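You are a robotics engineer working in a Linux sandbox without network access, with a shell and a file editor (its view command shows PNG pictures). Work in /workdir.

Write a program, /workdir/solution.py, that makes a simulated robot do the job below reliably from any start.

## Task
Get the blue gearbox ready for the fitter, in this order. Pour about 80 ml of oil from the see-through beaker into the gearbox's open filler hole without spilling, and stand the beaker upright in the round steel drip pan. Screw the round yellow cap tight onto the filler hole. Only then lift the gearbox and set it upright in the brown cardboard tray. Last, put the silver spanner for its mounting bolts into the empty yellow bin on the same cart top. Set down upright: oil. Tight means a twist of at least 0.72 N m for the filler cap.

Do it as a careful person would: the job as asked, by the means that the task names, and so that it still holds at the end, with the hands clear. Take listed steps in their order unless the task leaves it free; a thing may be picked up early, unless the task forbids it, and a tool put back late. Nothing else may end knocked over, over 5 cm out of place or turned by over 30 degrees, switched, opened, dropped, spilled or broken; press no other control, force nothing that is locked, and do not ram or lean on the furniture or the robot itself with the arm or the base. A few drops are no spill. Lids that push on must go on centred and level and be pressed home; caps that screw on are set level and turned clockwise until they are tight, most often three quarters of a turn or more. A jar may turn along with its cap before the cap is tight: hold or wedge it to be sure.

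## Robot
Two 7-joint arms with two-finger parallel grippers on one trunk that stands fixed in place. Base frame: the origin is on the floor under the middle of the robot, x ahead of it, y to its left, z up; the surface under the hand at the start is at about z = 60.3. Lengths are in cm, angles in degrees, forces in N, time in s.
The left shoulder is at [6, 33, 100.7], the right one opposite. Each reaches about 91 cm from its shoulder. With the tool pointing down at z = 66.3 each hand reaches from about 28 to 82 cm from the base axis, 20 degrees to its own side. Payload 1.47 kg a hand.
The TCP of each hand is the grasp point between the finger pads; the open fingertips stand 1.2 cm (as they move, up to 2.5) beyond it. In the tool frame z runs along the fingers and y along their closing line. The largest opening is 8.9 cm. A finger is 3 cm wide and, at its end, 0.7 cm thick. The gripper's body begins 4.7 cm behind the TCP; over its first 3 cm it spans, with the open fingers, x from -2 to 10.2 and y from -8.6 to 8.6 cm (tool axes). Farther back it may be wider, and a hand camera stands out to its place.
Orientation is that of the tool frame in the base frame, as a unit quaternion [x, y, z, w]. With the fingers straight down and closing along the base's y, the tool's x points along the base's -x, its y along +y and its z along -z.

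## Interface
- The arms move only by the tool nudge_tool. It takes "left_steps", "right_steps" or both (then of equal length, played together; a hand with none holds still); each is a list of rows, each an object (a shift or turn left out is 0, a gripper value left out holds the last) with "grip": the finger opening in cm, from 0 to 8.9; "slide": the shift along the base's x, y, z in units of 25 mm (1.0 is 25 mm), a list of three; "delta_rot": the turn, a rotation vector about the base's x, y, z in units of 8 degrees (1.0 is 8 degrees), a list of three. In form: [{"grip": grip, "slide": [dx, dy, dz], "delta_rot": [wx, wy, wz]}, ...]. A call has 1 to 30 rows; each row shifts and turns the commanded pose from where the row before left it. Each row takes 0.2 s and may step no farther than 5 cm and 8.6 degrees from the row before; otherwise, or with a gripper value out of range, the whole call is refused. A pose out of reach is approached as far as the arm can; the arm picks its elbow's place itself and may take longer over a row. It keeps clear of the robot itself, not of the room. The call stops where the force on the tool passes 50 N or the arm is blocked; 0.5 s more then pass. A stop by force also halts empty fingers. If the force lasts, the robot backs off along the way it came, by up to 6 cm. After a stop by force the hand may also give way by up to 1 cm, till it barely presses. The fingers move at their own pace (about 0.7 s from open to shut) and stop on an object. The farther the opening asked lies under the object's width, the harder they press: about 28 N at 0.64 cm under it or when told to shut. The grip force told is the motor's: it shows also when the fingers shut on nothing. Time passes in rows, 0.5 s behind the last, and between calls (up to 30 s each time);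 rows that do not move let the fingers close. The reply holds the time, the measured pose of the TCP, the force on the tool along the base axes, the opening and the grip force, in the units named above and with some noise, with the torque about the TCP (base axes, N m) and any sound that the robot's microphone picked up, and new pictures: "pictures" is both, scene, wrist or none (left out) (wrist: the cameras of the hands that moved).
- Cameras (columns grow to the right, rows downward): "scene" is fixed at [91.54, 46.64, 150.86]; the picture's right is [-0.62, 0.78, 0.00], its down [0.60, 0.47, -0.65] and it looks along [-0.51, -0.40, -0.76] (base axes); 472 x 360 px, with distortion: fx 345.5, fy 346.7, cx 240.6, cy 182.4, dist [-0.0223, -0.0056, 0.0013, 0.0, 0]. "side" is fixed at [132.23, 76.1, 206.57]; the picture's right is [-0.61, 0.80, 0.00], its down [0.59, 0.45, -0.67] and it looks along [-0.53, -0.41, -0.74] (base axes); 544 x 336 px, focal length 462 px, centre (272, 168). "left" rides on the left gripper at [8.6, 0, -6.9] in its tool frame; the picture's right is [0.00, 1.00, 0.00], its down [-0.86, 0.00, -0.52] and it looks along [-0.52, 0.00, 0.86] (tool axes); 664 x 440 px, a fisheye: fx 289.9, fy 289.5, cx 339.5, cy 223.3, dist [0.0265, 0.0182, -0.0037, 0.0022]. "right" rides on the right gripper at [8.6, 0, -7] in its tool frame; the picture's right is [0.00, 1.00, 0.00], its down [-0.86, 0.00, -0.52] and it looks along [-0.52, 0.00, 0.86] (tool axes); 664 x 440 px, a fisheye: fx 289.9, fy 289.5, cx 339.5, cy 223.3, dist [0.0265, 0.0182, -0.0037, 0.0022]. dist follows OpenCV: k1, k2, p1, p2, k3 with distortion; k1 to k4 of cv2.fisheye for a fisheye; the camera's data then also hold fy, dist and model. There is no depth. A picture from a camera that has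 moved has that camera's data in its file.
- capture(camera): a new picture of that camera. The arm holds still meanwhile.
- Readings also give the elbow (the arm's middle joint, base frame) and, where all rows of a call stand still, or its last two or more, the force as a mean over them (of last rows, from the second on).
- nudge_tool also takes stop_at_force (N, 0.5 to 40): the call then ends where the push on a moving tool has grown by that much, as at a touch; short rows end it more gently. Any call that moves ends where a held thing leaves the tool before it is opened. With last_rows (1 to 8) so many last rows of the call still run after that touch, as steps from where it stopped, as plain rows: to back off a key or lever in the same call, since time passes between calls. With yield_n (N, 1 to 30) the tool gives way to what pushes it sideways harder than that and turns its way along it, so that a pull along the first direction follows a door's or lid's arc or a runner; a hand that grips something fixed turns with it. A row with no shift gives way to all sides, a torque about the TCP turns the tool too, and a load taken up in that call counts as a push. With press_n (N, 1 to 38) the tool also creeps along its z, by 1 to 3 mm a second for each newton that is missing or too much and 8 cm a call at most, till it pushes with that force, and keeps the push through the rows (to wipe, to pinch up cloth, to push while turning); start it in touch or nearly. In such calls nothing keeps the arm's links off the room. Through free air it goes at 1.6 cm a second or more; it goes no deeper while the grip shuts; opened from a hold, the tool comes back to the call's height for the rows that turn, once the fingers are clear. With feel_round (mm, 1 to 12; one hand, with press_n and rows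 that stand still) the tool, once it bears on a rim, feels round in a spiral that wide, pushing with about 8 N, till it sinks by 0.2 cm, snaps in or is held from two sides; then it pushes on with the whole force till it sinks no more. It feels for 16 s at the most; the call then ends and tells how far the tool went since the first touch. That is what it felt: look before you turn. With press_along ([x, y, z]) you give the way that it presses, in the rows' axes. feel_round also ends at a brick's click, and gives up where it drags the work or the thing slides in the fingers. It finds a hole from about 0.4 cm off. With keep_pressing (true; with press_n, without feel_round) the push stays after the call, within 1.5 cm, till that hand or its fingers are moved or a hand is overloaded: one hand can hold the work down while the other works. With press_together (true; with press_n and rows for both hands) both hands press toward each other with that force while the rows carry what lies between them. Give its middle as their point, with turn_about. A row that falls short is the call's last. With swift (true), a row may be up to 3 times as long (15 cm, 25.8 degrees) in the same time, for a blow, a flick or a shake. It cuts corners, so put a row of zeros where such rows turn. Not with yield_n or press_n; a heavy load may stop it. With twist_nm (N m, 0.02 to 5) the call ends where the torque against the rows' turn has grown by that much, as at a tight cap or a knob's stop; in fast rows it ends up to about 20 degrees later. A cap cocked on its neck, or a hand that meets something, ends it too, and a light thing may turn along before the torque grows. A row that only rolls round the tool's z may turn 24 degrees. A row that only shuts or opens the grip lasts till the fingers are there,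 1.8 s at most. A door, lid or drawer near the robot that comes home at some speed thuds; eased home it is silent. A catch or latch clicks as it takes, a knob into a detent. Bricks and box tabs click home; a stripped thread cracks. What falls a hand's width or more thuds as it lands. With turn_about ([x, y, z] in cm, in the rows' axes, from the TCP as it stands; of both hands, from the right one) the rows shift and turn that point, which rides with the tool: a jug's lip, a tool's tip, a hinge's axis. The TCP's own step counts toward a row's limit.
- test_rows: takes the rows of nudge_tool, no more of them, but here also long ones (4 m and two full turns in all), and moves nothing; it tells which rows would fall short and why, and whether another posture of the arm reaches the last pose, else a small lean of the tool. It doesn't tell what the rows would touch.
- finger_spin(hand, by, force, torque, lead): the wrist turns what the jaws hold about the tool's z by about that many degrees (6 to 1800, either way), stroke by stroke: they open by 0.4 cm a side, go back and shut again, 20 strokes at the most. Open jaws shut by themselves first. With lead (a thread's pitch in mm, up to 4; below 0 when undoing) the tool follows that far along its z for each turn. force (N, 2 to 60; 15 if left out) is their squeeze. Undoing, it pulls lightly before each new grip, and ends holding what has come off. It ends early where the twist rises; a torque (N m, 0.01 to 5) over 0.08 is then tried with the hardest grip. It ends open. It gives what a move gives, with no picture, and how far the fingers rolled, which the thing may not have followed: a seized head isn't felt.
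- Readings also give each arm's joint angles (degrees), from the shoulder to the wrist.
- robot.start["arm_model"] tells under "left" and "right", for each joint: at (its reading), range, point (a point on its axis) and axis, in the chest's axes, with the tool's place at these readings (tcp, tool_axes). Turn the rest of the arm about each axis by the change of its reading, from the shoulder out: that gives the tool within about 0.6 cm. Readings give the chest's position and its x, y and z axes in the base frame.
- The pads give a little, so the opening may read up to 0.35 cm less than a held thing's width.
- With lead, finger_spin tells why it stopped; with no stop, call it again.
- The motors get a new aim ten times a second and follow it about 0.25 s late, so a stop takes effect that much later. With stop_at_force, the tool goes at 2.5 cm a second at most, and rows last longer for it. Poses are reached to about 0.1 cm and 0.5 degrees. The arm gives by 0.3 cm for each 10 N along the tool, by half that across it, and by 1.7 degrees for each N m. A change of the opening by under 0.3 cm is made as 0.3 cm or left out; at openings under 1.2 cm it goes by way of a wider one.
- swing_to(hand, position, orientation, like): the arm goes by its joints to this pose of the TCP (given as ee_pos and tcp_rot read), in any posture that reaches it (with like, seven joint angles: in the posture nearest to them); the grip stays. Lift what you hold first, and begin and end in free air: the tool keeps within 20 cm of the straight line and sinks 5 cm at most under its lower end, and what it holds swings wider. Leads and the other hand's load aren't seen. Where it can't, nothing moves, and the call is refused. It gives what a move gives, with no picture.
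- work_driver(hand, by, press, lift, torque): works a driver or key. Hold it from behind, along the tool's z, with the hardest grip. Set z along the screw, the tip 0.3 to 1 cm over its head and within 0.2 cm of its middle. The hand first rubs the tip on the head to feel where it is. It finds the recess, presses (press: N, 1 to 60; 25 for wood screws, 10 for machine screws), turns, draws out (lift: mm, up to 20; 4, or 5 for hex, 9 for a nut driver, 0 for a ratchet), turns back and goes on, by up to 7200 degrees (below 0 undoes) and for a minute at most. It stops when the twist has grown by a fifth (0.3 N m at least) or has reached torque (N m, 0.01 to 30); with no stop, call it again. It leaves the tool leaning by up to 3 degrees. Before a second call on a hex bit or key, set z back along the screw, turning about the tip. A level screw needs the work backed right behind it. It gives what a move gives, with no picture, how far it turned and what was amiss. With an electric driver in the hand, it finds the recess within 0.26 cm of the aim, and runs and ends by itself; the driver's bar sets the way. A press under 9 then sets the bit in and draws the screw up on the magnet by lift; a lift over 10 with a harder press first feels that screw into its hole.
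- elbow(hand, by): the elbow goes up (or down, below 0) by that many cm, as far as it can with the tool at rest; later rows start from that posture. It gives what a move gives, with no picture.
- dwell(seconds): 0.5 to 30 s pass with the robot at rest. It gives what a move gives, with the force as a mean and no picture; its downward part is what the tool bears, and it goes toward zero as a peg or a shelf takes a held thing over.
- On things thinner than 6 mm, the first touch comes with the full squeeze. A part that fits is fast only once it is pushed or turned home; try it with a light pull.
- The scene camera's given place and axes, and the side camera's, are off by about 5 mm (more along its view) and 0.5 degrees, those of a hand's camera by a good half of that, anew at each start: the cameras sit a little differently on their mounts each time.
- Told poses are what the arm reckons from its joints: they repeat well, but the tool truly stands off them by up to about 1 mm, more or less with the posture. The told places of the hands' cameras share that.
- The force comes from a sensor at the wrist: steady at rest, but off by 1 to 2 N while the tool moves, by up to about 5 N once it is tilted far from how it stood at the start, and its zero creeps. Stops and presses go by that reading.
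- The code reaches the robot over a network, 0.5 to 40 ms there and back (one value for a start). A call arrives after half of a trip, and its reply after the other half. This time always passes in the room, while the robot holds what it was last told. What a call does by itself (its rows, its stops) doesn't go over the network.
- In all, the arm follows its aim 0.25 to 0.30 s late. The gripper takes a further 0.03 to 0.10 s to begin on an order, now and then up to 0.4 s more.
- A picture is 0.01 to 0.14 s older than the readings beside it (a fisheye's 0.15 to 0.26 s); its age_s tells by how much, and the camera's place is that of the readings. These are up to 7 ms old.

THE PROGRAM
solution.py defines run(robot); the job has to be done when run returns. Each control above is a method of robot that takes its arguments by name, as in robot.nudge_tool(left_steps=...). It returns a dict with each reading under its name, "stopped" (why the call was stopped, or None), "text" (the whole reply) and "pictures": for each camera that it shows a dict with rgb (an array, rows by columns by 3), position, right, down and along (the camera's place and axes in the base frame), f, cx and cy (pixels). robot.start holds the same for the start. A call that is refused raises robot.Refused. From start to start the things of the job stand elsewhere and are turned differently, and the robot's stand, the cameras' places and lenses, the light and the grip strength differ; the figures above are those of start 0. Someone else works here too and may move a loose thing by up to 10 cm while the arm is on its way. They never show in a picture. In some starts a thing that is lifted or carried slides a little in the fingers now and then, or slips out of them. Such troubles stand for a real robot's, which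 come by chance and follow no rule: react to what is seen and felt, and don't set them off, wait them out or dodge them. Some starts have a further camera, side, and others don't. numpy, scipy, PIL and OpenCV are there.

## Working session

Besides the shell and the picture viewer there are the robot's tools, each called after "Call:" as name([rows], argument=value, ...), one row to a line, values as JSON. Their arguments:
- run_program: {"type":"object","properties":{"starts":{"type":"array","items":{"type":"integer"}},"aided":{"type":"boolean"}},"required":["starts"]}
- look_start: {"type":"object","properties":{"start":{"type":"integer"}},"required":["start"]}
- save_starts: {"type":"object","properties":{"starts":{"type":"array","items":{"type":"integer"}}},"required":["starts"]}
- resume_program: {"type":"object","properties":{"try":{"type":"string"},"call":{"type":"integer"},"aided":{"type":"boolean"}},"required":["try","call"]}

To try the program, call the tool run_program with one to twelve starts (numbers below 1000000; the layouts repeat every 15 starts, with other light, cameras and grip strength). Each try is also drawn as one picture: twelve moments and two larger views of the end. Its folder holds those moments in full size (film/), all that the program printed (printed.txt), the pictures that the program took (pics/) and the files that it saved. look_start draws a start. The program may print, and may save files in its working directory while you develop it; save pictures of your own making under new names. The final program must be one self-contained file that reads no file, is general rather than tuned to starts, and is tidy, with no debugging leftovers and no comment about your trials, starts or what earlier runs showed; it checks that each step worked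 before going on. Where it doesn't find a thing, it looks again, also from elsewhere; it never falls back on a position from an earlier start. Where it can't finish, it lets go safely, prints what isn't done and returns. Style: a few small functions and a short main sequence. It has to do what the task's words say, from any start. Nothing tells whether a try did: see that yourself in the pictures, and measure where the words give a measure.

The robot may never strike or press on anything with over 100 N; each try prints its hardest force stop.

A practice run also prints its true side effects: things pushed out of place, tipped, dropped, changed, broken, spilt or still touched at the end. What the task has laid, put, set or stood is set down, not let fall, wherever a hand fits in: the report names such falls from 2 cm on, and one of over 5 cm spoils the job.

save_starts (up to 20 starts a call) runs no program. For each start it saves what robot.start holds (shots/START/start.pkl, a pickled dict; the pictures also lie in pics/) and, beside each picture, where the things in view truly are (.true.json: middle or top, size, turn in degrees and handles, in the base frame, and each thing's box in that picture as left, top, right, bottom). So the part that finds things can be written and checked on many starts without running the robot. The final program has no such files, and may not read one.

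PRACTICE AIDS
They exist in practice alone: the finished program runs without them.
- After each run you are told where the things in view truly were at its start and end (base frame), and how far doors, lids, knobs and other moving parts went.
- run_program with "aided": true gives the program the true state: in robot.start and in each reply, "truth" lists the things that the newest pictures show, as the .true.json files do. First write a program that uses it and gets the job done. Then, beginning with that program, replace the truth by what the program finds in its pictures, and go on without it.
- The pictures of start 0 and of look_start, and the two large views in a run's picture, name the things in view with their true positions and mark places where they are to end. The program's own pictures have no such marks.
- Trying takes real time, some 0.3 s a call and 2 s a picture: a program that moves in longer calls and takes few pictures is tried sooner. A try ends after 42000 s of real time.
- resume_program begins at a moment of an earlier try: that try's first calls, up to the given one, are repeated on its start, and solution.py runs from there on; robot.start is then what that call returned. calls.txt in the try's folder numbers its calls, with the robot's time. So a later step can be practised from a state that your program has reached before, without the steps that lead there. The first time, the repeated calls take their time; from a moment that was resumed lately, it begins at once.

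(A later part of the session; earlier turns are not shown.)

View /workdir/v/a.png

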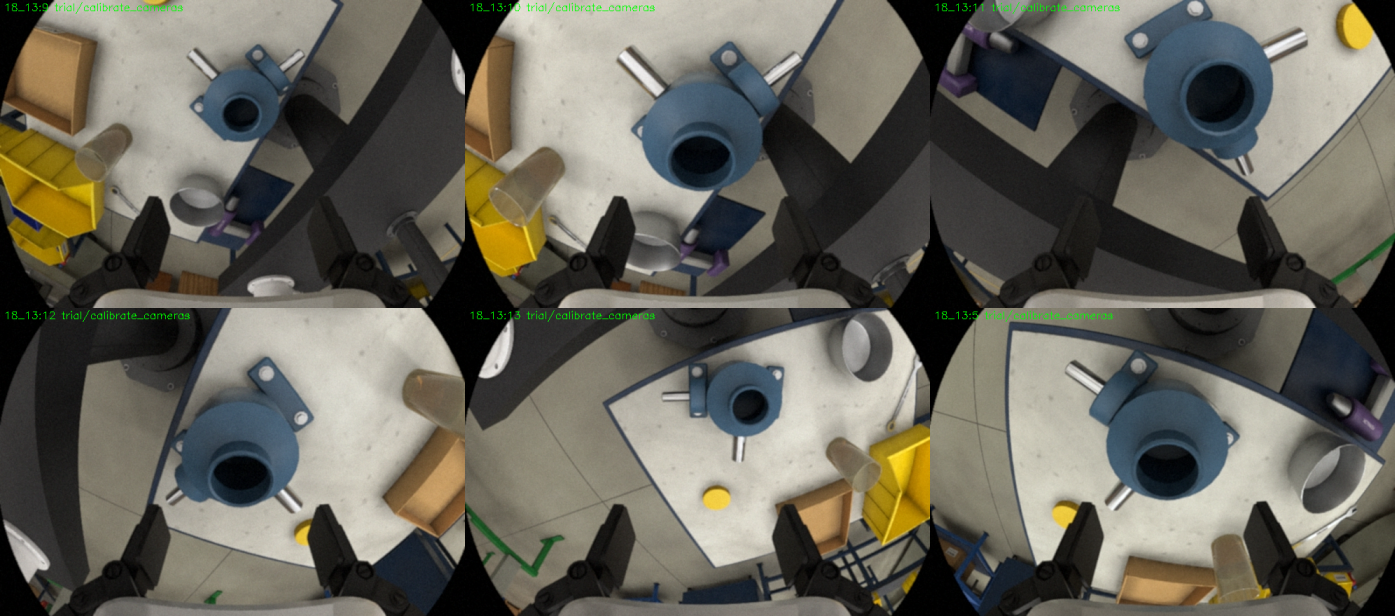

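```bash
cd /workdir; ls; ls src dev 2>/dev/null; wc -l src/*; cat build.py; cat src/a_head.py
```

```text
build.py
dev
mont.py
pics
runs
shots
solution.py
src
start0
v
dev:
base.py
base2.py
c1.py
cam.py
capviews.pkl
carry.pkl
data.py
e1.py
e2.py
e3.py
e4.py
e5.py
e6.py
e7.py
ed.py
fix0.npy
geo.py
ik.py
lib.py
log.py
m1.py
m2.py
m3.py
m4.py
mounts.pkl
oilviews.pkl
p1.py
p2.py
show.py
show2.py
src_squeeze
t_bad.py
t_bk.py
t_cal.py
t_cap.py
t_cap2.py
t_carry.py
t_delta.py
t_dim.py
t_err.py
t_err2.py
t_fit.py
t_goal.py
t_ik.py
t_oil.py
t_oil2.py
t_oil3.py
t_plan.py
t_rim.py
t_share.py
t_sq.py
t_survey.py
t_swivel.py
t_tau.py
truths.pkl
x1.py
x2.py
x3.py
x4.py

src:
a_head.py
b_vision.py
c_room.py
d_robot.py
e_look.py
f_oil.py
g_cap.py
h_carry.py
i_spanner.py
j_main.py
  112 src/a_head.py
  195 src/b_vision.py
   55 src/c_room.py
  229 src/d_robot.py
   88 src/e_look.py
  156 src/f_oil.py
  114 src/g_cap.py
  101 src/h_carry.py
   34 src/i_spanner.py
   43 src/j_main.py
 1127 total
import sys,glob
s=''.join(open(f).read() for f in sorted(glob.glob('/workdir/src/*.py')))
for f in sys.argv[1:]:
    s+='\n\n'+(open('/workdir/dev/'+f).read() if f.endswith('.py') else f+'\n')
open('/workdir/solution.py','w').write(s)
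"""Fill, cap and pack a gearbox, then put its spanner away.

Lengths are in cm, angles in degrees, forces in N. A thing's place is (x, y, yaw); a hand's pose is
(x, y, z, yaw, tilt, roll). Things are found by their outlines in the hand cameras' pictures.
"""
import cv2
import numpy as np
from scipy.ndimage import gaussian_filter, map_coordinates
from scipy.optimize import brentq, least_squares
from scipy.spatial.distance import cdist
from scipy.spatial.transform import Rotation

TABLE = 60.3
FLOOR = 0.4                  # of the pan, the tray and the bin, above the table
NECK_TOP, CAP_TOP = TABLE + 11.76, TABLE + 12.2
HOLE_RADIUS, BODY_RADIUS, CAP_RADIUS = 2.33, 5.57, 3.15
BEAKER_HEIGHT, RIM_RADIUS = 12.0, 3.565
OPEN = 8.9
CRUISE = TABLE + 26          # hands travel at this height
FLAT = 35                    # a hand that tilts by more may come into line with the forearm
SHOULDER_TORQUE = 48.5       # N m
GENTLE = 0.5                 # the pace with a load


class Failed(Exception):
    """A step did not work."""


def require(condition, complaint):
    if not condition:
        raise Failed(complaint)


# ---------------------------------------------------------------- geometry

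def stack(*columns):
    return np.stack(np.broadcast_arrays(*columns), -1).astype(float)


def grid(*axes):
    """All combinations of the axes' values, as one flat array per axis."""
    return [a.ravel() for a in np.meshgrid(*axes, indexing="ij")]


def wrap(angle):
    return (angle + 180) % 360 - 180


def ramp(value, low, high):
    return np.clip((value - low) / (high - low), 0, 1)


def frame(yaw, tilt=0.0, roll=0.0):
    """Tool axes: camera side facing `yaw`, fingers leaning that way by `tilt`, then rolled about that way."""
    angles = stack(yaw, roll, np.negative(tilt))
    matrices = Rotation.from_euler("ZXY", angles.reshape(-1, 3), degrees=True).as_matrix() * [1, -1, -1]
    return matrices.reshape(angles.shape + (3,))


def axes(pose):
    return frame(pose[..., 3], pose[..., 4], pose[..., 5])


def turn(yaw):
    return frame(yaw) * [1, -1, -1]


def ahead(yaw, distance, z=0.0):
    return stack(distance * np.cos(np.radians(yaw)), distance * np.sin(np.radians(yaw)), z)


def at(place, z):
    return stack(place[..., 0], place[..., 1], z)


def aim(point, yaw, tilt=0.0, roll=0.0, offset=(0, 0, 0)):
    """The hand pose that brings the tool-frame point `offset` to `point`."""
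    position = point - (frame(yaw, tilt, roll) @ np.array(offset, float)[..., None])[..., 0]
    return stack(*np.moveaxis(position, -1, 0), yaw, tilt, roll)


def shifted(pose, by):
    return pose + stack(*np.moveaxis(np.array(by, float), -1, 0), 0, 0, 0)


def raised(pose, height):
    return shifted(pose, stack(0, 0, height))


def cruising(pose):
    return raised(pose, np.maximum(CRUISE - pose[..., 2], 0))


def beside(pose, place, lift=0.0):
    """A hand pose given in a thing's own axes, in the base frame."""
    position = (turn(place[..., 2]) @ pose[..., :3, None])[..., 0] + at(place, lift)
    return aim(position, pose[..., 3] + place[..., 2], pose[..., 4], pose[..., 5])


def backed_off(pose, distance):
    return shifted(pose, -distance * axes(pose)[..., 2])


def wrist(pose):
    return backed_off(pose, 24.7)[..., :3]


def carried(shape, pose):
    """Tool-frame points in the base frame."""
    return pose[..., None, :3] + shape @ np.swapaxes(axes(pose), -1, -2)
```

```bash
cd /workdir; cat src/b_vision.py
```

```text
# ---------------------------------------------------------------- what things look like

def ring(radius, z, x=0.0, y=0.0, count=24):
    """A level circle as (point, tangent) pairs; array arguments give several circles."""
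    angles = np.linspace(0, 360, count, endpoint=False)
    points = stack(x, y, z)[..., None, :] + ahead(angles, np.asarray(radius)[..., None])
    return np.stack(np.broadcast_arrays(points, ahead(angles + 90, 1)), -2)


def lines(z, *corners, step=1.0):
    """A level polyline and its mirror image across the x axis, as (point, tangent) pairs."""
    pairs = []
    for a, b in zip(corners, corners[1:]):
        a, b = np.append(a, z), np.append(b, z)
        count = max(1, round(np.linalg.norm(b - a) / step))
        pairs += [(a + (b - a) * (i + 0.5) / count, (b - a) / np.linalg.norm(b - a)) for i in range(count)]
    return np.concatenate([pairs, np.array(pairs) * [1, -1, 1]])


def oblong(z, x, y, step):
    return lines(z, (-x, 0), (-x, y), (x, y), (x, 0), step=step)


SHOULDER = ring(BODY_RADIUS, TABLE + 8.38, count=36)
HOLE = ring(HOLE_RADIUS, NECK_TOP, count=36)
FITTINGS = [lines(TABLE + 1, (5.4, 5), (8.4, 5), (8.4, 2.8)), lines(TABLE + 1, (-5.4, 5), (-8.4, 5), (-8.4, 0)),
            lines(TABLE + 5.5, (8.6, 0.65), (12.6, 0.65), (12.6, 0), step=0.7),
            lines(TABLE + 5.7, (6.5, 1), (11, 1), (11, 0), step=0.7) @ turn(90).T]
PAINT = [("blue", 1, ring(4.4, TABLE + 9.2, count=8)), ("blue", 0.5, ring(0.8, TABLE + 7, x=7, count=4))]

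# name: (the turn after which it looks alike, outlines, [(colour, weight, where)])
LOOKS = {
    "gearbox": (360, [SHOULDER, HOLE, *FITTINGS], PAINT),
    "capped gearbox": (360, [SHOULDER, ring(CAP_RADIUS, CAP_TOP, count=36), *FITTINGS], PAINT),
    "cap": (0, [ring(CAP_RADIUS, TABLE + 1.5, count=48), ring(CAP_RADIUS, TABLE)],
            [("yellow", 1, ring(2, TABLE + 0.8, count=8)), ("yellow", -1, ring(4.6, TABLE + 0.8, count=8))]),
    "beaker": (0, [ring(RIM_RADIUS, TABLE + BEAKER_HEIGHT, count=60), ring(3.17, TABLE)],
               [("tan", 0.5, ring(1.5, TABLE + 3, count=6)), ("tan", 0.3, ring(1.5, TABLE + 9, count=6)),
                ("brown", -0.5, ring(5.5, TABLE + 3, count=6))]),
    "pan": (0, [ring(6.15, TABLE + 6, count=48), ring(5.45, TABLE + 0.3)], [("grey", 0.3, ring(3, TABLE + 2))]),
    "tray": (180, [oblong(TABLE + 4.8, 12.75, 9.8, 1.3)],
             [("brown", 1, oblong(TABLE + 4.8, 11, 8, 5)), ("brown", -0.5, oblong(TABLE + 4.8, 15, 12, 6))]),
    "bin": (360, [lines(TABLE + 13, (-8.3, 9.6), (13.3, 9.6), (13.3, 0), step=1.3),
                  lines(TABLE + 7.4, (-13.4, 9.5), (-13.4, 0), step=1.3)],
            [("yellow", 1, oblong(TABLE + 11, 11, 8, 5))]),
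    "spanner": (360, [ring(1.45, TABLE + 0.6, x=-8.93, count=16), ring(0.8, TABLE + 0.6, x=-8.93, count=10),
                      lines(TABLE + 0.6, (-7.2, 0.56), (6.3, 0.56), step=1.1),
                      lines(TABLE + 0.6, (6.6, 0.56), (8, 1.5), (10.35, 1.45), step=0.6),
                      lines(TABLE + 0.6, (10.35, 0.74), (8.78, 0.74), (8.78, 0), step=0.6)],
                [("grey", 0.6, lines(TABLE + 0.6, (-7, 0), (8, 0), step=2)),
                 ("grey", 0.6, lines(TABLE + 0.6, (-6, 1.6), (6, 1.6), step=3))]),
}


# ---------------------------------------------------------------- seeing

class View:
    """A hand camera's picture, white-balanced on the gripper's body at its lower edge."""

    def __init__(self, picture, mount):
        self.camera, self.mount = picture, mount
        rgb = cv2.GaussianBlur(picture["rgb"].astype(np.float32), (0, 0), 0.8) + 4
        column = int(picture["cx"])
        white = np.median(rgb[-15:-2, column - 60:column + 60], (0, 1))
        r, g, b = np.moveaxis(np.log(rgb / white), -1, 0)
        self.image = np.dstack([(r + g + b) / 3, (r + g) / 2 - b, r - g])    # light, yellowness, redness

    def pixels(self, points, mount=None):
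        """Where points show; `mount` is the camera's shift and turn from its nominal place."""
        c, mount = self.camera, self.mount if mount is None else mount
        local = (points - c["position"]) @ np.array([c["right"], c["down"], c["along"]]).T - mount[:3]
        local = local @ Rotation.from_rotvec(mount[3:], degrees=True).as_matrix()
        across = np.hypot(local[..., 0], local[..., 1]) + 1e-9
        angle = np.arctan2(across, local[..., 2])
        scale = angle * np.polyval([*c["dist"][::-1], 1], angle ** 2) / across
        return local[..., :2] * scale[..., None] * [c["f"], c["fy"]] + [c["cx"] - 0.5, c["cy"] - 0.5]

    def trace(self, outline, mount=None):
        """An outline's pixels and its normals there (outward for a ring)."""
        pixels = self.pixels(outline[..., 0, :], mount)
        normals = (self.pixels(outline[..., 0, :] + 0.05 * outline[..., 1, :], mount) - pixels) @ [[0, 1], [-1, 0]]
        return pixels, normals / (np.linalg.norm(normals, axis=-1, keepdims=True) + 1e-9)

    def sample(self, pixels):
        return np.stack([map_coordinates(self.image[..., i], [pixels[..., 1], pixels[..., 0]], order=1, cval=np.nan)
                         for i in range(3)], -1)

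    def contrast(self, outline):
        """How the picture changes across each point of an outline."""
        pixels, normals = self.trace(outline)
        return np.nan_to_num(self.sample(pixels + normals) - self.sample(pixels - normals))


def colours(image):
    """How well each pixel fits each colour, from 0 to 1."""
    light, yellowness, redness = np.moveaxis(image, -1, 0)
    yellow = ramp(yellowness - 2 * redness, 0.35, 0.65)
    return {"yellow": yellow,
            "brown": ramp(redness, 0.08, 0.16) * (1 - yellow),
            "tan": ramp(yellowness, 0.0, 0.15) * (1 - yellow),
            "blue": ramp(-yellowness - redness, 0.3, 0.55) * ramp(light, -2.0, -1.5),
            "grey": ramp(abs(yellowness) + abs(redness), 0.45, 0.25) * ramp(light, -1.2, -0.7)}


def level_maps(views, xs, ys, z):
    """Colours and edge directions (as doubled angles) in the plane at height z, over all views."""
    plane = stack(xs[:, None], ys, z)
    maps, total = {}, 0
    for view in views:
        smooth = cv2.GaussianBlur(view.image, (0, 0), 20 / max(view.camera["position"][2] - z, 10))
        image = cv2.remap(smooth, view.pixels(plane).astype(np.float32), None, cv2.INTER_LINEAR,
                          borderValue=(np.nan,) * 3)
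        along_x, along_y = np.gradient(image, axis=(0, 1))
        slope = np.nan_to_num(along_x + 1j * along_y)
        layers = dict(colours(image), edge=(slope ** 2).sum(-1) / ((abs(slope) ** 2).sum(-1) + 0.025 ** 2))
        trust = (image[..., 0] > -3) * (30 / np.linalg.norm(plane - view.camera["position"], axis=-1)) ** 4
        total = total + trust
        for key, layer in layers.items():
            maps[key] = maps.get(key, 0) + np.nan_to_num(layer) * trust
    return {key: gaussian_filter(layer / (total + 0.02), 1.0)[::2, ::2].astype(layers[key].dtype)
            for key, layer in maps.items()}


def search(views, name, low, high, lift):
    """The few places between the corners `low` and `high` at which a thing's looks fit best, with their scores."""
    period, outlines, patches = LOOKS[name]
    cell, border = 0.4, 50
    xs, ys = (np.arange(a - border * cell, b + border * cell, cell / 2) for a, b in zip(low, high))
    outline = np.concatenate(outlines)
    terms = [("edge", point, -complex(way[0], -way[1]) ** 2 / len(outline)) for point, way in outline]
    terms += [(colour, point, weight / len(where) / 2) for colour, weight, where in patches for point in where[:, 0]]
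    maps = {z: level_maps(views, xs, ys, z + lift) for z in {point[2] for _, point, _ in terms}}

    def score_map(yaw):
        spin, total = complex(*ahead(yaw, 1)[:2]), 0
        for key, (x, y, z), weight in terms:
            offset = complex(x, y) * spin / cell
            i, j = round(offset.real), round(offset.imag)
            layer = maps[z][key][border + i:i - border, border + j:j - border]
            total = total + (layer * (weight / spin ** 2 if key == "edge" else weight)).real
        return total

    yaws = np.arange(0, max(period, 1), 4)
    scores = np.array([score_map(yaw) for yaw in yaws])
    for _ in range(4):
        k, i, j = np.unravel_index(scores.argmax(), scores.shape)
        yield np.array([low[0] + i * cell, low[1] + j * cell, yaws[k]]), scores[k, i, j]
        scores[:, max(i - 25, 0):i + 26, max(j - 25, 0):j + 26] = -1


def nearest_edges(view, outline, mount, reach):
    """For each point of an outline the edge nearby in the picture: its pixel, its normal and its strength."""
    pixels, normals = view.trace(outline, mount)
    steps = np.arange(-reach - 1, reach + 1.01, 0.2)
    profile = view.sample(pixels[:, None] + steps[:, None] * normals[:, None])
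    contrast = np.nan_to_num(np.linalg.norm(profile[:, 8:] - profile[:, :-8], axis=-1))
    steps, peaks = steps[5:-5], contrast[:, 1:-1]
    peaks = peaks * (peaks >= np.maximum(contrast[:, 2:], contrast[:, :-2]))
    pick = (np.sqrt(peaks) * np.exp(-(steps / reach) ** 2)).argmax(1)
    return pixels + steps[pick, None] * normals, normals, ramp(peaks[np.arange(len(pick)), pick], 0.02, 0.08)


def fit_outline(views, model, guess, spread, reaches=(10, 6, 3, 2)):
    """Fit model(values) -> (outline, camera mount or None) to the edges in the views.

    Gives the values and, for each view, the share of the outline that lies on an edge.
    """
    def misses(values):
        outline, mount = model(values)
        return np.array([((view.pixels(outline[:, 0], mount) - pixels) * normals).sum(1)
                         for view, (pixels, normals, _) in zip(views, found)])

    values = guess = np.array(guess, float)
    for reach in reaches:
        found = [nearest_edges(view, *model(values), reach) for view in views]
        strength = np.array([edges[2] for edges in found])
        values = least_squares(lambda v: np.r_[(misses(v) * strength).ravel(), (v - guess) / spread],
                               values, loss="cauchy", f_scale=reach / 3, max_nfev=15).x
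    return values, ((abs(misses(values)) < 1.5) * strength).mean(1)


def refine(views, name, place, lift=0.0):
    """A thing's exact place near a guess, and the share of its outline that shows there in the best view."""
    outline = np.concatenate(LOOKS[name][1])
    place, shares = fit_outline(views, lambda p: (outline @ turn(p[2]).T + [at(p, lift), np.zeros(3)], None),
                                place, [2, 2, 10])
    return place, shares.max()


def find(views, name, low, high, lift=0.0):
    """A thing's place between the corners `low` and `high`, and how sure that is."""
    fits = [(*refine(views, name, place, lift), score) for place, score in search(views, name, low, high, lift)]
    return max(((place, share + score) for place, share, score in fits), key=lambda fit: fit[1])
```

```bash
cd /workdir; cat src/c_room.py src/d_robot.py
```

```text
# ---------------------------------------------------------------- room to move

# upright solids: (x, y, half length, half width, rounding, height)
HOUSING = [(0, 0, 0, 0, BODY_RADIUS, 8.4), (0, 0, 0, 0, 4.4, 9.4), (0, 0, 0, 0, CAP_RADIUS, 12.3)]
FEET_AND_BOSS = [(0, 0, 8.4, 5, 0, 1.7), (7, 0, 1.3, 2.8, 0, 8.3)]
SHAFTS = [(10, 0, 2.6, 0.65, 0, 6.2), (0, 8, 1, 3, 0, 6.7)]
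SOLIDS = {"gearbox": HOUSING + FEET_AND_BOSS + SHAFTS, "capped gearbox": HOUSING + FEET_AND_BOSS + SHAFTS,
          "cap": [(0, 0, 0, 0, CAP_RADIUS, 1.6)], "beaker": [(0, 0, 0, 0, RIM_RADIUS, BEAKER_HEIGHT)],
          "pan": [(0, 0, 0, 0, 6.2, 6)], "tray": [(0, 0, 13, 10, 0, 4.9)], "bin": [(0, 0, 13.6, 10, 0, 13)],
          "spanner": [(0, 0, 10.4, 1.5, 0, 0.8)]}
ROBOT_BEAM = [(0, 0, 16, 50, 0, 14)]
HOLLOW = "tray", "bin"
WALL = 0.7


def fingertip(width):
    """How far the fingers reach beyond the grasp point at this opening."""
    return 2.46 - 0.105 * (width / 2 - 0.95) ** 2


def hand_shape(width):
    """Tool-frame points on the outside of a hand with this opening."""
    finger = [(0, fingertip(width)), (0.7, fingertip(width)), (1.5, 0.3), (0, -1), (1.5, -1.5), (2.5, -3),
              (3.5, -5), (4.3, -6.5), (4.3, -8)]
    half = [(x, width / 2 + y, z) for x in (-1.5, 0, 1.5) for y, z in finger]
    half += [(x, y, z) for x in (-2, 2.5) for y in (2, 5.4) for z in (-4.7, -8, -12, -16)]
    half += [(x, 1.4, z) for x in (6, 10.5) for z in (-6.3, -9.5)] + [(-5.8, 2.5, z) for z in (-8, -12)]
    half += [(x, y, z) for x, y in ((5, 0), (0, 5), (-5, 0)) for z in (-20, -26)]
    return np.concatenate([half, np.array(half) * [1, -1, 1]])


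def clearance(points, solids, place=np.zeros(3), within=False):
    """The least distance of each set of points from a thing's solids or, `within` it, from its wall."""
    x, y, z = np.moveaxis((points - at(place, TABLE)) @ turn(place[2]), -1, 0)

    def beyond(a, b):
        return np.hypot(np.maximum(a, 0), np.maximum(b, 0)) + np.minimum(np.maximum(a, b), 0)

    gaps = []
    for centre_x, centre_y, half_x, half_y, rounding, height in solids:
        level = beyond(abs(x - centre_x) - half_x, abs(y - centre_y) - half_y) - rounding
        gaps.append(beyond(-level - WALL if within else level, z - height).min(-1))
    return np.min(gaps, 0)


def tight(margin):
    """The cost of a margin: it grows beyond any use as the margin vanishes."""
    return 1 / np.maximum(margin, 1e-3)


def cheapest(cost, what):
    require(cost.min() < 20, f"there is no room to {what}")
    return np.unravel_index(cost.argmin(), cost.shape)


# ---------------------------------------------------------------- the robot

def effort(paths):
    """The rows that it takes, at full pace, to get to each point along paths that are played together."""
    steps = np.diff(paths, axis=1)
    rows = np.maximum(np.linalg.norm(steps[..., :3], axis=-1) / 3, np.linalg.norm(steps[..., 3:], axis=-1) / 5)
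    return np.r_[0, np.cumsum(rows.max(0) + 1e-6)]


def rows_along(poses):
    turns = Rotation.from_matrix(axes(poses[1:]) @ np.swapaxes(axes(poses[:-1]), -1, -2)).as_rotvec(degrees=True)
    return [{"slide": (slide / 2.5).tolist(), "delta_rot": (spin / 8).tolist()}
            for slide, spin in zip(np.diff(poses[:, :3], axis=0), turns)]


class Linkage:
    """An arm's seven joints. Its methods work on many postures at once."""

    def __init__(self, model, chest):
        self.points = np.array([*model["point"], model["tcp"]]) + chest
        self.rest, self.ways, self.limits = (np.array(model[key], float) for key in ("at", "axis", "range"))
        self.tool = np.array(model["tool_axes"]).T

    def links(self, joints):
        """The points of the joints and the tool, the joints' axes, and the tool's axes."""
        spin, points, ways = np.eye(3), [self.points[0] + 0 * joints[:, :3]], []
        for way, link, angle in zip(self.ways, np.diff(self.points, axis=0), (joints - self.rest).T):
            spin = spin @ Rotation.from_rotvec(way * angle[:, None], degrees=True).as_matrix()
            ways.append(spin @ way)
            points.append(points[-1] + spin @ link)
        return np.stack(points, 1), np.stack(ways, 1), spin @ self.tool

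    def reach(self, joints, poses, rounds):
        """The postures that come of moving to these poses with the least joint motion, and how far they miss."""
        for _ in range(rounds):
            points, ways, tool = self.links(joints)
            miss = np.c_[(poses[:, :3] - points[:, -1]) / 100,
                         Rotation.from_matrix(axes(poses) @ np.swapaxes(tool, 1, 2)).as_rotvec()]
            effect = np.concatenate([np.cross(ways, points[:, -1:] - points[:, :-1]) / 100, ways], -1)
            step = (effect @ np.linalg.solve(np.swapaxes(effect, 1, 2) @ effect + 1e-4 * np.eye(6), miss[..., None]))[..., 0]
            joints = joints + np.degrees(step) / np.maximum(abs(step).max(1, keepdims=True) / 0.4, 1)
        return joints, 100 * np.linalg.norm(miss, axis=1)

    def leeway(self, joints):
        return np.minimum(joints - self.limits[:, 0], self.limits[:, 1] - joints).min(1)

    def strength(self, joints):
        """The load that the shoulder can bear at the tool, beside the arm's own weight."""
        points, ways, _ = self.links(joints)
        elbow, wrist, tool = abs(np.cross(points[:, [3, 4, 7]] - points[:, 1:2], ways[:, 1:2])[..., 2]).T / 100
        return (SHOULDER_TORQUE - 37.6 * elbow - 33.9 * wrist) / np.maximum(tool, 0.3) - 6.2


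class Arm:
    """One arm with its gripper and camera."""

    def __init__(self, cell, name, side):
        self.cell, self.name, self.side = cell, name, side
        self.shoulder = np.array(cell.reply["chest position"]) + [6, 33 * side, 0]
        self.linkage = Linkage(cell.reply["arm_model"][name], cell.reply["chest position"])
        self.parked = aim(np.array([42, 45 * side, 100]), 0)
        self.mount = np.zeros(6)
        self.taken_from = None       # where the hand took up what it holds

    def read(self, key):
        return np.array(self.cell.reply[f"{self.name}_{key}"], float)

    def bearing(self, pose):
        return np.degrees(np.arctan2(pose[..., 1] - self.shoulder[1], pose[..., 0] - self.shoulder[0]))

    def unwound(self, pose):
        """The same pose, with its yaw within the wrist's range."""
        return aim(pose[:3], self.bearing(pose) + self.twist(pose), *pose[4:])

    @property
    def pose(self):
        upright = Rotation.from_quat(self.read("tcp_rot")).as_matrix() * [1, -1, -1]
        yaw, roll, dip = Rotation.from_matrix(upright).as_euler("ZXY", degrees=True)
        return self.unwound(np.r_[self.read("ee_pos"), yaw, -dip, roll])

    def spare_reach(self, poses):
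        x, y, z = np.moveaxis(((self.shoulder - poses[..., :3])[..., None, :] @ axes(poses))[..., 0, :], -1, 0)
        return 64.9 - np.hypot(z + 24.7, np.hypot(x, y) - 7.6)

    def twist(self, poses):
        """How far the hand faces to the left of the arm's own direction."""
        return wrap(poses[..., 3] - self.bearing(poses))

    def strain(self, poses):
        """The cost of poses for which the arm is nearly stretched, folded or wound up, or its wrist straight."""
        spare = np.array([self.spare_reach(poses), self.spare_reach(cruising(poses))])
        twist = abs(self.twist(poses))
        other_arm = np.linalg.norm((wrist(poses) - self.shoulder * [1, -1, 1])[..., :2], axis=-1)
        return (2 * tight(spare.min(0) - 0.5) + 2 * tight(46 - spare.max(0)) + 15 * tight(160 - twist)
                + 15 * tight(np.maximum(twist - 7, 4 * (FLAT - poses[..., 4]))) + 4 * tight(other_arm - 21))

    def crosses(self, start, end):
        """Whether a flat hand would pass the arm's own direction, where the wrist can flip over."""
        return (self.twist(start) * self.twist(end) < 0) & (np.minimum(start[..., 4], end[..., 4]) > FLAT)

    def path_to(self, pose):
        """The straight way to a pose, bent where it would pass too far from the shoulder or too near."""
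        path = np.linspace(self.pose, self.unwound(pose), 40)
        spare = self.spare_reach(path)
        allowed = np.clip(spare, min(3, spare[0], spare[-1]), max(42, spare[0], spare[-1]))
        return shifted(path, ahead(self.bearing(path), spare - allowed))

    def go(self, pose, pace=1.0):
        self.cell.go({self: pose}, pace)

    def rise(self, pace=1.0):
        if self.pose[2] < CRUISE - 0.5:
            self.go(cruising(self.pose), pace)

    def travel(self, pose, pace=1.0):
        """Go to above a pose, over everything that stands on the cart."""
        self.rise(pace)
        if self.crosses(self.pose, pose):
            bearing = -15 * self.side
            self.go(aim(self.shoulder + ahead(bearing, 55, 3), bearing, self.pose[4]), pace)
        self.go(cruising(pose), pace)

    def plain_posture(self, poses):
        return stack(-self.side * self.bearing(poses), 10, 0, 110, 0, 55, self.side * self.twist(poses))

    def swing(self, pose):
        """Take up a pose in the arm's plain posture, with an empty hand."""
        self.rise()
        posture = [-self.side * float(self.bearing(pose)), 10, 0, 110, 0, 55, self.side * float(self.twist(pose))]
        try:
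            self.cell.call("swing_to", hand=self.name, position=pose[:3].tolist(), like=posture,
                           orientation=Rotation.from_matrix(axes(pose)).as_quat().tolist())
        except Failed:
            self.go(pose)

    def park(self):
        if np.linalg.norm(self.pose - self.parked) > 3:
            self.swing(self.parked)

    def grip(self, width):
        if abs(self.read("gripper_width") - width) > 0.2:
            self.cell.call("nudge_tool", **{f"{self.name}_steps": [{"grip": float(width)}]})

    def holds(self, width):
        return abs(self.read("gripper_width") - width) < 0.5 and self.read("grasp_force") > 8

    def touch_down(self, depth, force=3):
        """Sink slowly by up to `depth`; tells whether the hand or its load has touched something."""
        return self.cell.play({self: self.path_to(raised(self.pose, -depth))}, 0.05, stop_at_force=force)

    def take_up(self, width, pace=1.0):
        """Close the fingers on a thing of this width and lift it."""
        self.grip(0)
        require(self.holds(width), "the fingers have not closed on the thing")
        self.taken_from = self.pose
        self.go(raised(self.pose, 2), 0.2)
        self.rise(pace)
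        require(self.holds(width), "the thing has slipped out")

    def set_down(self, pose, opening, clear, force=3):
        """Lower the load to a pose, feeling the way from the height `clear` on; let go of it and rise."""
        self.go(raised(pose, clear), GENTLE)
        self.cell.go({self: raised(pose, 1)}, 0.2, stop_at_force=force + 2)
        require(self.touch_down(2.5, force), "there is nothing to set the load on")
        self.grip(opening)
        self.taken_from = None
        self.go(raised(self.pose, 5), 0.3)
        self.rise()

    def let_go(self):
        """Put back what the hand has taken up, and open it."""
        width = self.read("gripper_width")
        if self.taken_from is not None and width > 0.5 and self.holds(width):
            self.travel(self.taken_from, GENTLE)
            self.set_down(self.taken_from, min(width + 2.5, OPEN), clear=8)
        self.taken_from = None
        self.grip(min(width + 2.5, OPEN))

    def look(self):
        self.cell.call("dwell", seconds=0.5)
        return View(self.cell.robot.capture(camera=self.name)["pictures"][self.name], self.mount)


class Cell:
    """The robot and what it knows of the things on the cart."""

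    def __init__(self, robot):
        self.robot, self.reply = robot, robot.start
        self.arms = self.left, self.right = Arm(self, "left", 1), Arm(self, "right", -1)
        self.places = dict.fromkeys(name for name in LOOKS if name != "capped gearbox")
        self.oil_at_start = None

    def call(self, tool, **arguments):
        try:
            self.reply = getattr(self.robot, tool)(**arguments)
        except self.robot.Refused as refusal:
            raise Failed(f"{tool} was refused: {refusal}") from None

    def play(self, paths, pace, **options):
        """Move hands along their paths together, easing in and out; tells whether the motion was stopped."""
        rows = effort(np.array(list(paths.values()))) / pace
        calls = int(np.ceil(rows[-1] / 30))
        t = np.linspace(0, 1, int(np.ceil(rows[-1] / calls)) + 1)
        for i in range(calls):
            marks = (i + t * t * (3 - 2 * t)) / calls * rows[-1]
            steps = {f"{arm.name}_steps": rows_along(stack(*(np.interp(marks, rows, column) for column in path.T)))
                     for arm, path in paths.items()}
            self.call("nudge_tool", **steps, **options)
            if self.reply["stopped"]:
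                return True
        return False

    def follow(self, paths, pace=1.0, **options):
        require(not self.play(paths, pace, **options), f"a move was stopped: {self.reply['stopped']}")
        for arm, path in paths.items():
            miss = arm.pose - path[-1]
            require(np.linalg.norm(miss[:3]) < 0.8 and abs(wrap(miss[3:])).max() < 3,
                    f"the {arm.name} arm fell short of its aim")

    def go(self, poses, pace=1.0, **options):
        self.follow({arm: arm.path_to(pose) for arm, pose in poses.items()}, pace, **options)

    def room(self, points, skip=()):
        """The least distance of each set of points from the things on the cart and from the robot's beam."""
        gaps = [np.max([clearance(points, SOLIDS[name], place, within) for within in {False, name in HOLLOW}], 0)
                for name, place in self.places.items() if place is not None and name not in skip]
        return np.min([*gaps, clearance(points, ROBOT_BEAM)], 0)
```

```bash
cd /workdir; cat src/e_look.py src/f_oil.py
```

```text
# ---------------------------------------------------------------- finding things

CART = (20, -38), (92, 50)
SURE = {"gearbox": 1.3, "capped gearbox": 1.3, "cap": 1.8, "beaker": 1.1, "pan": 1.05, "tray": 1.6, "bin": 1.65,
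        "spanner": 1.5}
VIEWPOINTS = np.array([[(47, 27, 95, 0, 0, 0), (47, -19, 95, 0, 0, 0)],
                       [(64, 22, 92, 0, 28, 0), (64, -14, 92, 0, 28, 0)],
                       [(42, 30, 87, -70, 10, 0), (42, -22, 87, 70, 10, 0)],
                       [(62, 30, 87, -70, 10, 0), (62, -14, 87, 70, 10, 0)]], float)


def survey(cell, needed):
    """Find the things on the cart, from further viewpoints as long as a needed one is missing."""
    for arm, pose in zip(cell.arms, VIEWPOINTS[0]):
        arm.swing(pose)
    views, missing = [arm.look() for arm in cell.arms], set(cell.places)
    for poses in VIEWPOINTS[1:]:
        cell.go(dict(zip(cell.arms, poses)))
        views += [arm.look() for arm in cell.arms]
        for name in list(missing):
            place, sureness = find(views, name, *CART)
            if sureness > SURE[name]:
                cell.places[name] = place
                missing.remove(name)
        if missing.isdisjoint(needed):
            break
    cell.go({arm: arm.parked for arm in cell.arms})
    require(missing.isdisjoint(needed), "not found: " + ", ".join(missing.intersection(needed)))


def relocate(cell, name, views, lift=0.0):
    """Find a thing anew around its last place; tells whether it has moved."""
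    last = cell.places[name]
    place, sureness = find(views, name, last[:2] - 12, last[:2] + 12, lift)
    require(sureness > 0.8 * SURE[name], f"the {name} is out of sight")
    cell.places[name] = place
    return np.hypot(*(place - last)[:2]) > 1.5 or abs(wrap(place[2] - last[2])) > 6


def in_place(cell, name, views, lift=0.0):
    """Whether a thing shows where it is expected; if so, its place is made exact."""
    place, share = refine(views, name, cell.places[name], lift)
    if share < 0.22 or np.hypot(*(place - cell.places[name])[:2]) > 1:
        return False
    cell.places[name] = place
    return True


def approach(cell, name, plan, heights=(10, 5, 0), pace=1.0):
    """Lower hands to the poses that plan(cell) gives in a thing's own axes, starting afresh if it has moved."""
    for _ in range(4):
        poses = plan(cell)
        for arm, pose in poses.items():
            arm.travel(beside(pose, cell.places[name]), pace)
        if relocate(cell, name, [arm.look() for arm in poses]):
            continue
        for height in heights:
            paths = {arm: arm.path_to(beside(pose, cell.places[name], height)) for arm, pose in poses.items()}
            if cell.play(paths, 0.25, stop_at_force=5) or not in_place(cell, name, [arm.look() for arm in poses]):
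                break
        else:
            cell.go({arm: beside(pose, cell.places[name], heights[-1]) for arm, pose in poses.items()}, 0.1)
            return poses
    raise Failed(f"the hands do not get to the {name}")


def calibrate_cameras(cell):
    """Measure how each camera sits on its hand, from views of the gearbox from all sides."""
    def model(values):
        return np.concatenate([HOLE, SHOULDER]) + [at(values, 0), np.zeros(3)], values[2:]

    for arm in cell.arms:
        views = []
        for yaw, height, *offset in ((-110, 18, 0, 0), (-110, 6, 0, 0), (-10, 6, -5, 4), (70, 6, 0, 0),
                                     (110, 18, -5, -5)):
            hole = at(cell.places["gearbox"], NECK_TOP)
            bearing = arm.bearing(hole)
            arm.go(aim(hole + turn(bearing) @ [*offset, height], bearing + yaw))
            views.append(arm.look())
            if len(views) == 1:
                relocate(cell, "gearbox", views)
        arm.park()
        values, shares = fit_outline(views, model, [*cell.places["gearbox"][:2], *np.zeros(6)],
                                     [1, 1, 0.3, 0.3, 0.5, 0.3, 0.3, 0.3], (18, 12, 8, 5, 3, 2))
        require(shares.min() > 0.6, f"the {arm.name} camera's views of the gearbox do not agree")
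        arm.mount = values[2:]


# ---------------------------------------------------------------- the oil

DOSE = 80                            # ml
CLING = 11                           # ml: oil is thick, so this much more stays in the beaker than its lean allows
BEAKER_TILT = 45                     # of the hand that holds the beaker upright; its camera looks into it
RIM_IN_HAND = np.array([0.5, 0, 2.8]) @ frame(0, BEAKER_TILT)
RIM = np.concatenate([ring(3.37, 0, count=48), ring(RIM_RADIUS, 0, count=48)])


def bore(depth):
    """The beaker's inner radius at a depth below its rim."""
    return 3.4 - depth / 30


def volume_below(depth, lean=0.0):
    """What the beaker holds below a level that meets its lower wall at this depth, when it leans."""
    depths = np.linspace(depth, BEAKER_HEIGHT - 0.3, 200)
    chord = np.clip((bore(0) - (depths - depth) / np.tan(np.radians(lean) + 1e-9)) / bore(depths), -1, 1)
    return np.mean(bore(depths) ** 2 * (np.arccos(chord) - chord * np.sqrt(1 - chord ** 2))) * np.ptp(depths)


def lean_keeping(volume):
    """The lean at which the beaker keeps just this volume."""
    return brentq(lambda lean: volume_below(0, lean) - max(volume, 1), 0, 89.9)


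class HeldBeaker:
    """How the beaker sits in the hand: the middle of its rim, and the hand's tilt at which it stands upright."""

    def __init__(self, arm):
        self.arm, self.rim, self.tilt = arm, RIM_IN_HAND, BEAKER_TILT

    def placed(self, outline, rim, tilt):
        """An outline, given from the middle of the rim, in the base frame."""
        hand = axes(self.arm.pose)
        middle = self.arm.pose[:3] + rim @ hand.T
        return outline @ frame(0, tilt) @ hand.T + np.stack([middle, 0 * middle], -2)[..., None, :, :]

    def find_rim(self, view):
        shifts = stack(*grid(np.arange(-0.8, 1.5, 0.1), np.arange(-0.3, 0.31, 0.1), np.arange(-2.5, 0.7, 0.08)))
        rims = RIM_IN_HAND + shifts @ frame(0, BEAKER_TILT)
        contrast = np.linalg.norm(view.contrast(self.placed(RIM[::2], rims, self.tilt)), axis=-1)
        self.rim, shares = fit_outline([view], lambda rim: (self.placed(RIM, rim, self.tilt), None),
                                       rims[np.minimum(contrast, 0.1).mean(-1).argmax()], 1, (3, 2))
        require(shares[0] > 0.4 and np.linalg.norm(self.rim - RIM_IN_HAND) < 1.3, "the beaker has slid in the hand")

    def measure(self):
        """The oil in the upright beaker. Its dark edge shows the level's depth, and how the beaker leans."""
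        def level(x, y, depth):
            return self.placed(ring(bore(depth), -depth, x, y, count=48), self.rim, self.arm.pose[4])

        self.arm.cell.call("dwell", seconds=2)
        view = self.arm.look()
        self.find_rim(view)
        guesses = np.array(grid(np.arange(-1.5, 1.51, 0.1), np.arange(-0.3, 0.31, 0.1), np.arange(2, 11.5, 0.1)))
        darker = np.sqrt(np.maximum(view.contrast(level(*guesses))[..., 0], 0)).mean(-1)
        (x, _, depth), shares = fit_outline([view], lambda v: (level(*v), None), guesses[:, darker.argmax()], 1, (2, 2))
        require(shares[0] > 0.7, "the oil's level does not show")
        self.tilt = self.arm.pose[4] - np.degrees(x / depth)
        return volume_below(depth)

    def standing(self, place, floor, yaw):
        """The hand's pose when the beaker stands on a floor."""
        return aim(at(place, TABLE + floor + BEAKER_HEIGHT), yaw, self.tilt, 0, self.rim)

    def pouring(self, hole, yaw, lean):
        """Hand poses that keep the beaker's lip over the filler hole, as low as the housing allows."""
        slope = np.tan(np.radians(np.maximum(lean, 0.1)))
        height = np.minimum(0.6 + np.maximum(2.7 / slope, BODY_RADIUS / slope - 3.4),
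                            1.5 + (BEAKER_HEIGHT + 0.5) * np.cos(np.radians(lean)))
        lip = self.rim + RIM_RADIUS * frame(0, self.tilt)[0]
        return aim(at(hole, NECK_TOP + height) - ahead(yaw, 0.3), yaw, self.tilt - lean, 0, lip)


def plan_beaker_grasp(cell, name="beaker"):
    """The pose in which the left hand holds the upright beaker where the named thing stands."""
    grasps = HeldBeaker(cell.left).standing(np.zeros(2), 0, np.arange(0, 360, 5))
    poses = beside(grasps, cell.places[name])
    room = cell.room(carried(hand_shape(OPEN), poses), skip=["beaker", "pan"])
    cost = tight(room) + 2 * cell.left.strain(poses)
    return {cell.left: grasps[cheapest(cost, "hold the beaker")]}


def plan_pour(cell):
    """The hand's pose, in the gearbox's axes, from which the beaker is leant over the filler hole."""
    leans = np.array([0, 25, 35, 45, 55, 65, 80])
    pours = HeldBeaker(cell.left).pouring(np.zeros(2), np.arange(0, 360, 5)[:, None], leans)
    poses = beside(pours, cell.places["gearbox"])
    wall = ring(3.4, np.array([0, -3, -6, -9, -12]), count=12)[..., 0, :].reshape(-1, 3)
    points = carried(np.concatenate([hand_shape(7), wall @ frame(0, BEAKER_TILT) + RIM_IN_HAND]), poses)
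    room = np.minimum(cell.room(points, skip=["beaker", "gearbox"]),
                      clearance(points, FEET_AND_BOSS + SHAFTS, cell.places["gearbox"]))
    return {cell.left: pours[cheapest((tight(room) + cell.left.strain(poses)).max(1), "pour")][0]}


def bring_beaker(cell, name, plan):
    """Carry the beaker to above its planned pose at a thing, after a look from where it does not hide that."""
    arm = cell.left
    for _ in range(4):
        grasp = plan(cell)[arm]
        pose = cruising(beside(grasp, cell.places[name]))
        lookouts = aim(at(cell.places[name], pose[2]) + ahead(pose[3] + np.arange(90, 271, 15), 24), *pose[3:])
        arm.travel(lookouts[(arm.strain(lookouts) + arm.crosses(lookouts, pose)).argmin()], GENTLE)
        if not relocate(cell, name, [arm.look()]):
            return arm.travel(beside(grasp, cell.places[name]), GENTLE)
    raise Failed(f"the beaker does not get to the {name}")


def pour(cell, beaker, volume, amount):
    """Pour an amount of the beaker's volume into the filler hole below its lip."""
    def lean_to(lean, pace):
        poses = beaker.pouring(cell.places["gearbox"], yaw, np.linspace(beaker.tilt - arm.pose[4], lean, 40)[1:])
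        cell.follow({arm: np.array([arm.pose, *poses])}, pace)

    arm, yaw, brink = cell.left, cell.left.pose[3], lean_keeping(volume) - 8
    try:
        lean_to(brink, GENTLE)
        view = arm.look()
        beaker.find_rim(view)
        require(in_place(cell, "gearbox", [view]), "the gearbox has moved")
        lean_to(lean_keeping(volume - amount - CLING), 0.12)
        cell.call("dwell", seconds=6)
        lean_to(brink, 0.4)
    finally:
        lean_to(0, GENTLE)


def stand_beaker(cell, beaker):
    """Stand the held beaker in the middle of the pan."""
    arm = cell.left
    bring_beaker(cell, "pan", lambda c: plan_beaker_grasp(c, "pan"))
    beaker.measure()
    arm.set_down(beaker.standing(cell.places["pan"], FLOOR, arm.pose[3]), OPEN, clear=8)
    cell.places["beaker"] = cell.places["pan"]
    views = [arm.look()]
    relocate(cell, "beaker", views, FLOOR)
    relocate(cell, "pan", views)
    require(np.hypot(*(cell.places["beaker"] - cell.places["pan"])[:2]) < 2.8, "the beaker is not in the pan")


def pour_oil(cell):
    arm, beaker = cell.left, HeldBeaker(cell.left)
    arm.grip(OPEN)
    approach(cell, "beaker", plan_beaker_grasp)
    arm.take_up(6.9, GENTLE)
    bring_beaker(cell, "gearbox", plan_pour)
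    for _ in range(6):
        volume = beaker.measure()
        cell.oil_at_start = cell.oil_at_start or volume
        lacking = DOSE - (cell.oil_at_start - volume)
        if lacking < 6:
            return stand_beaker(cell, beaker)
        pour(cell, beaker, volume, lacking - 1)
    raise Failed("the oil does not flow as it should")
```

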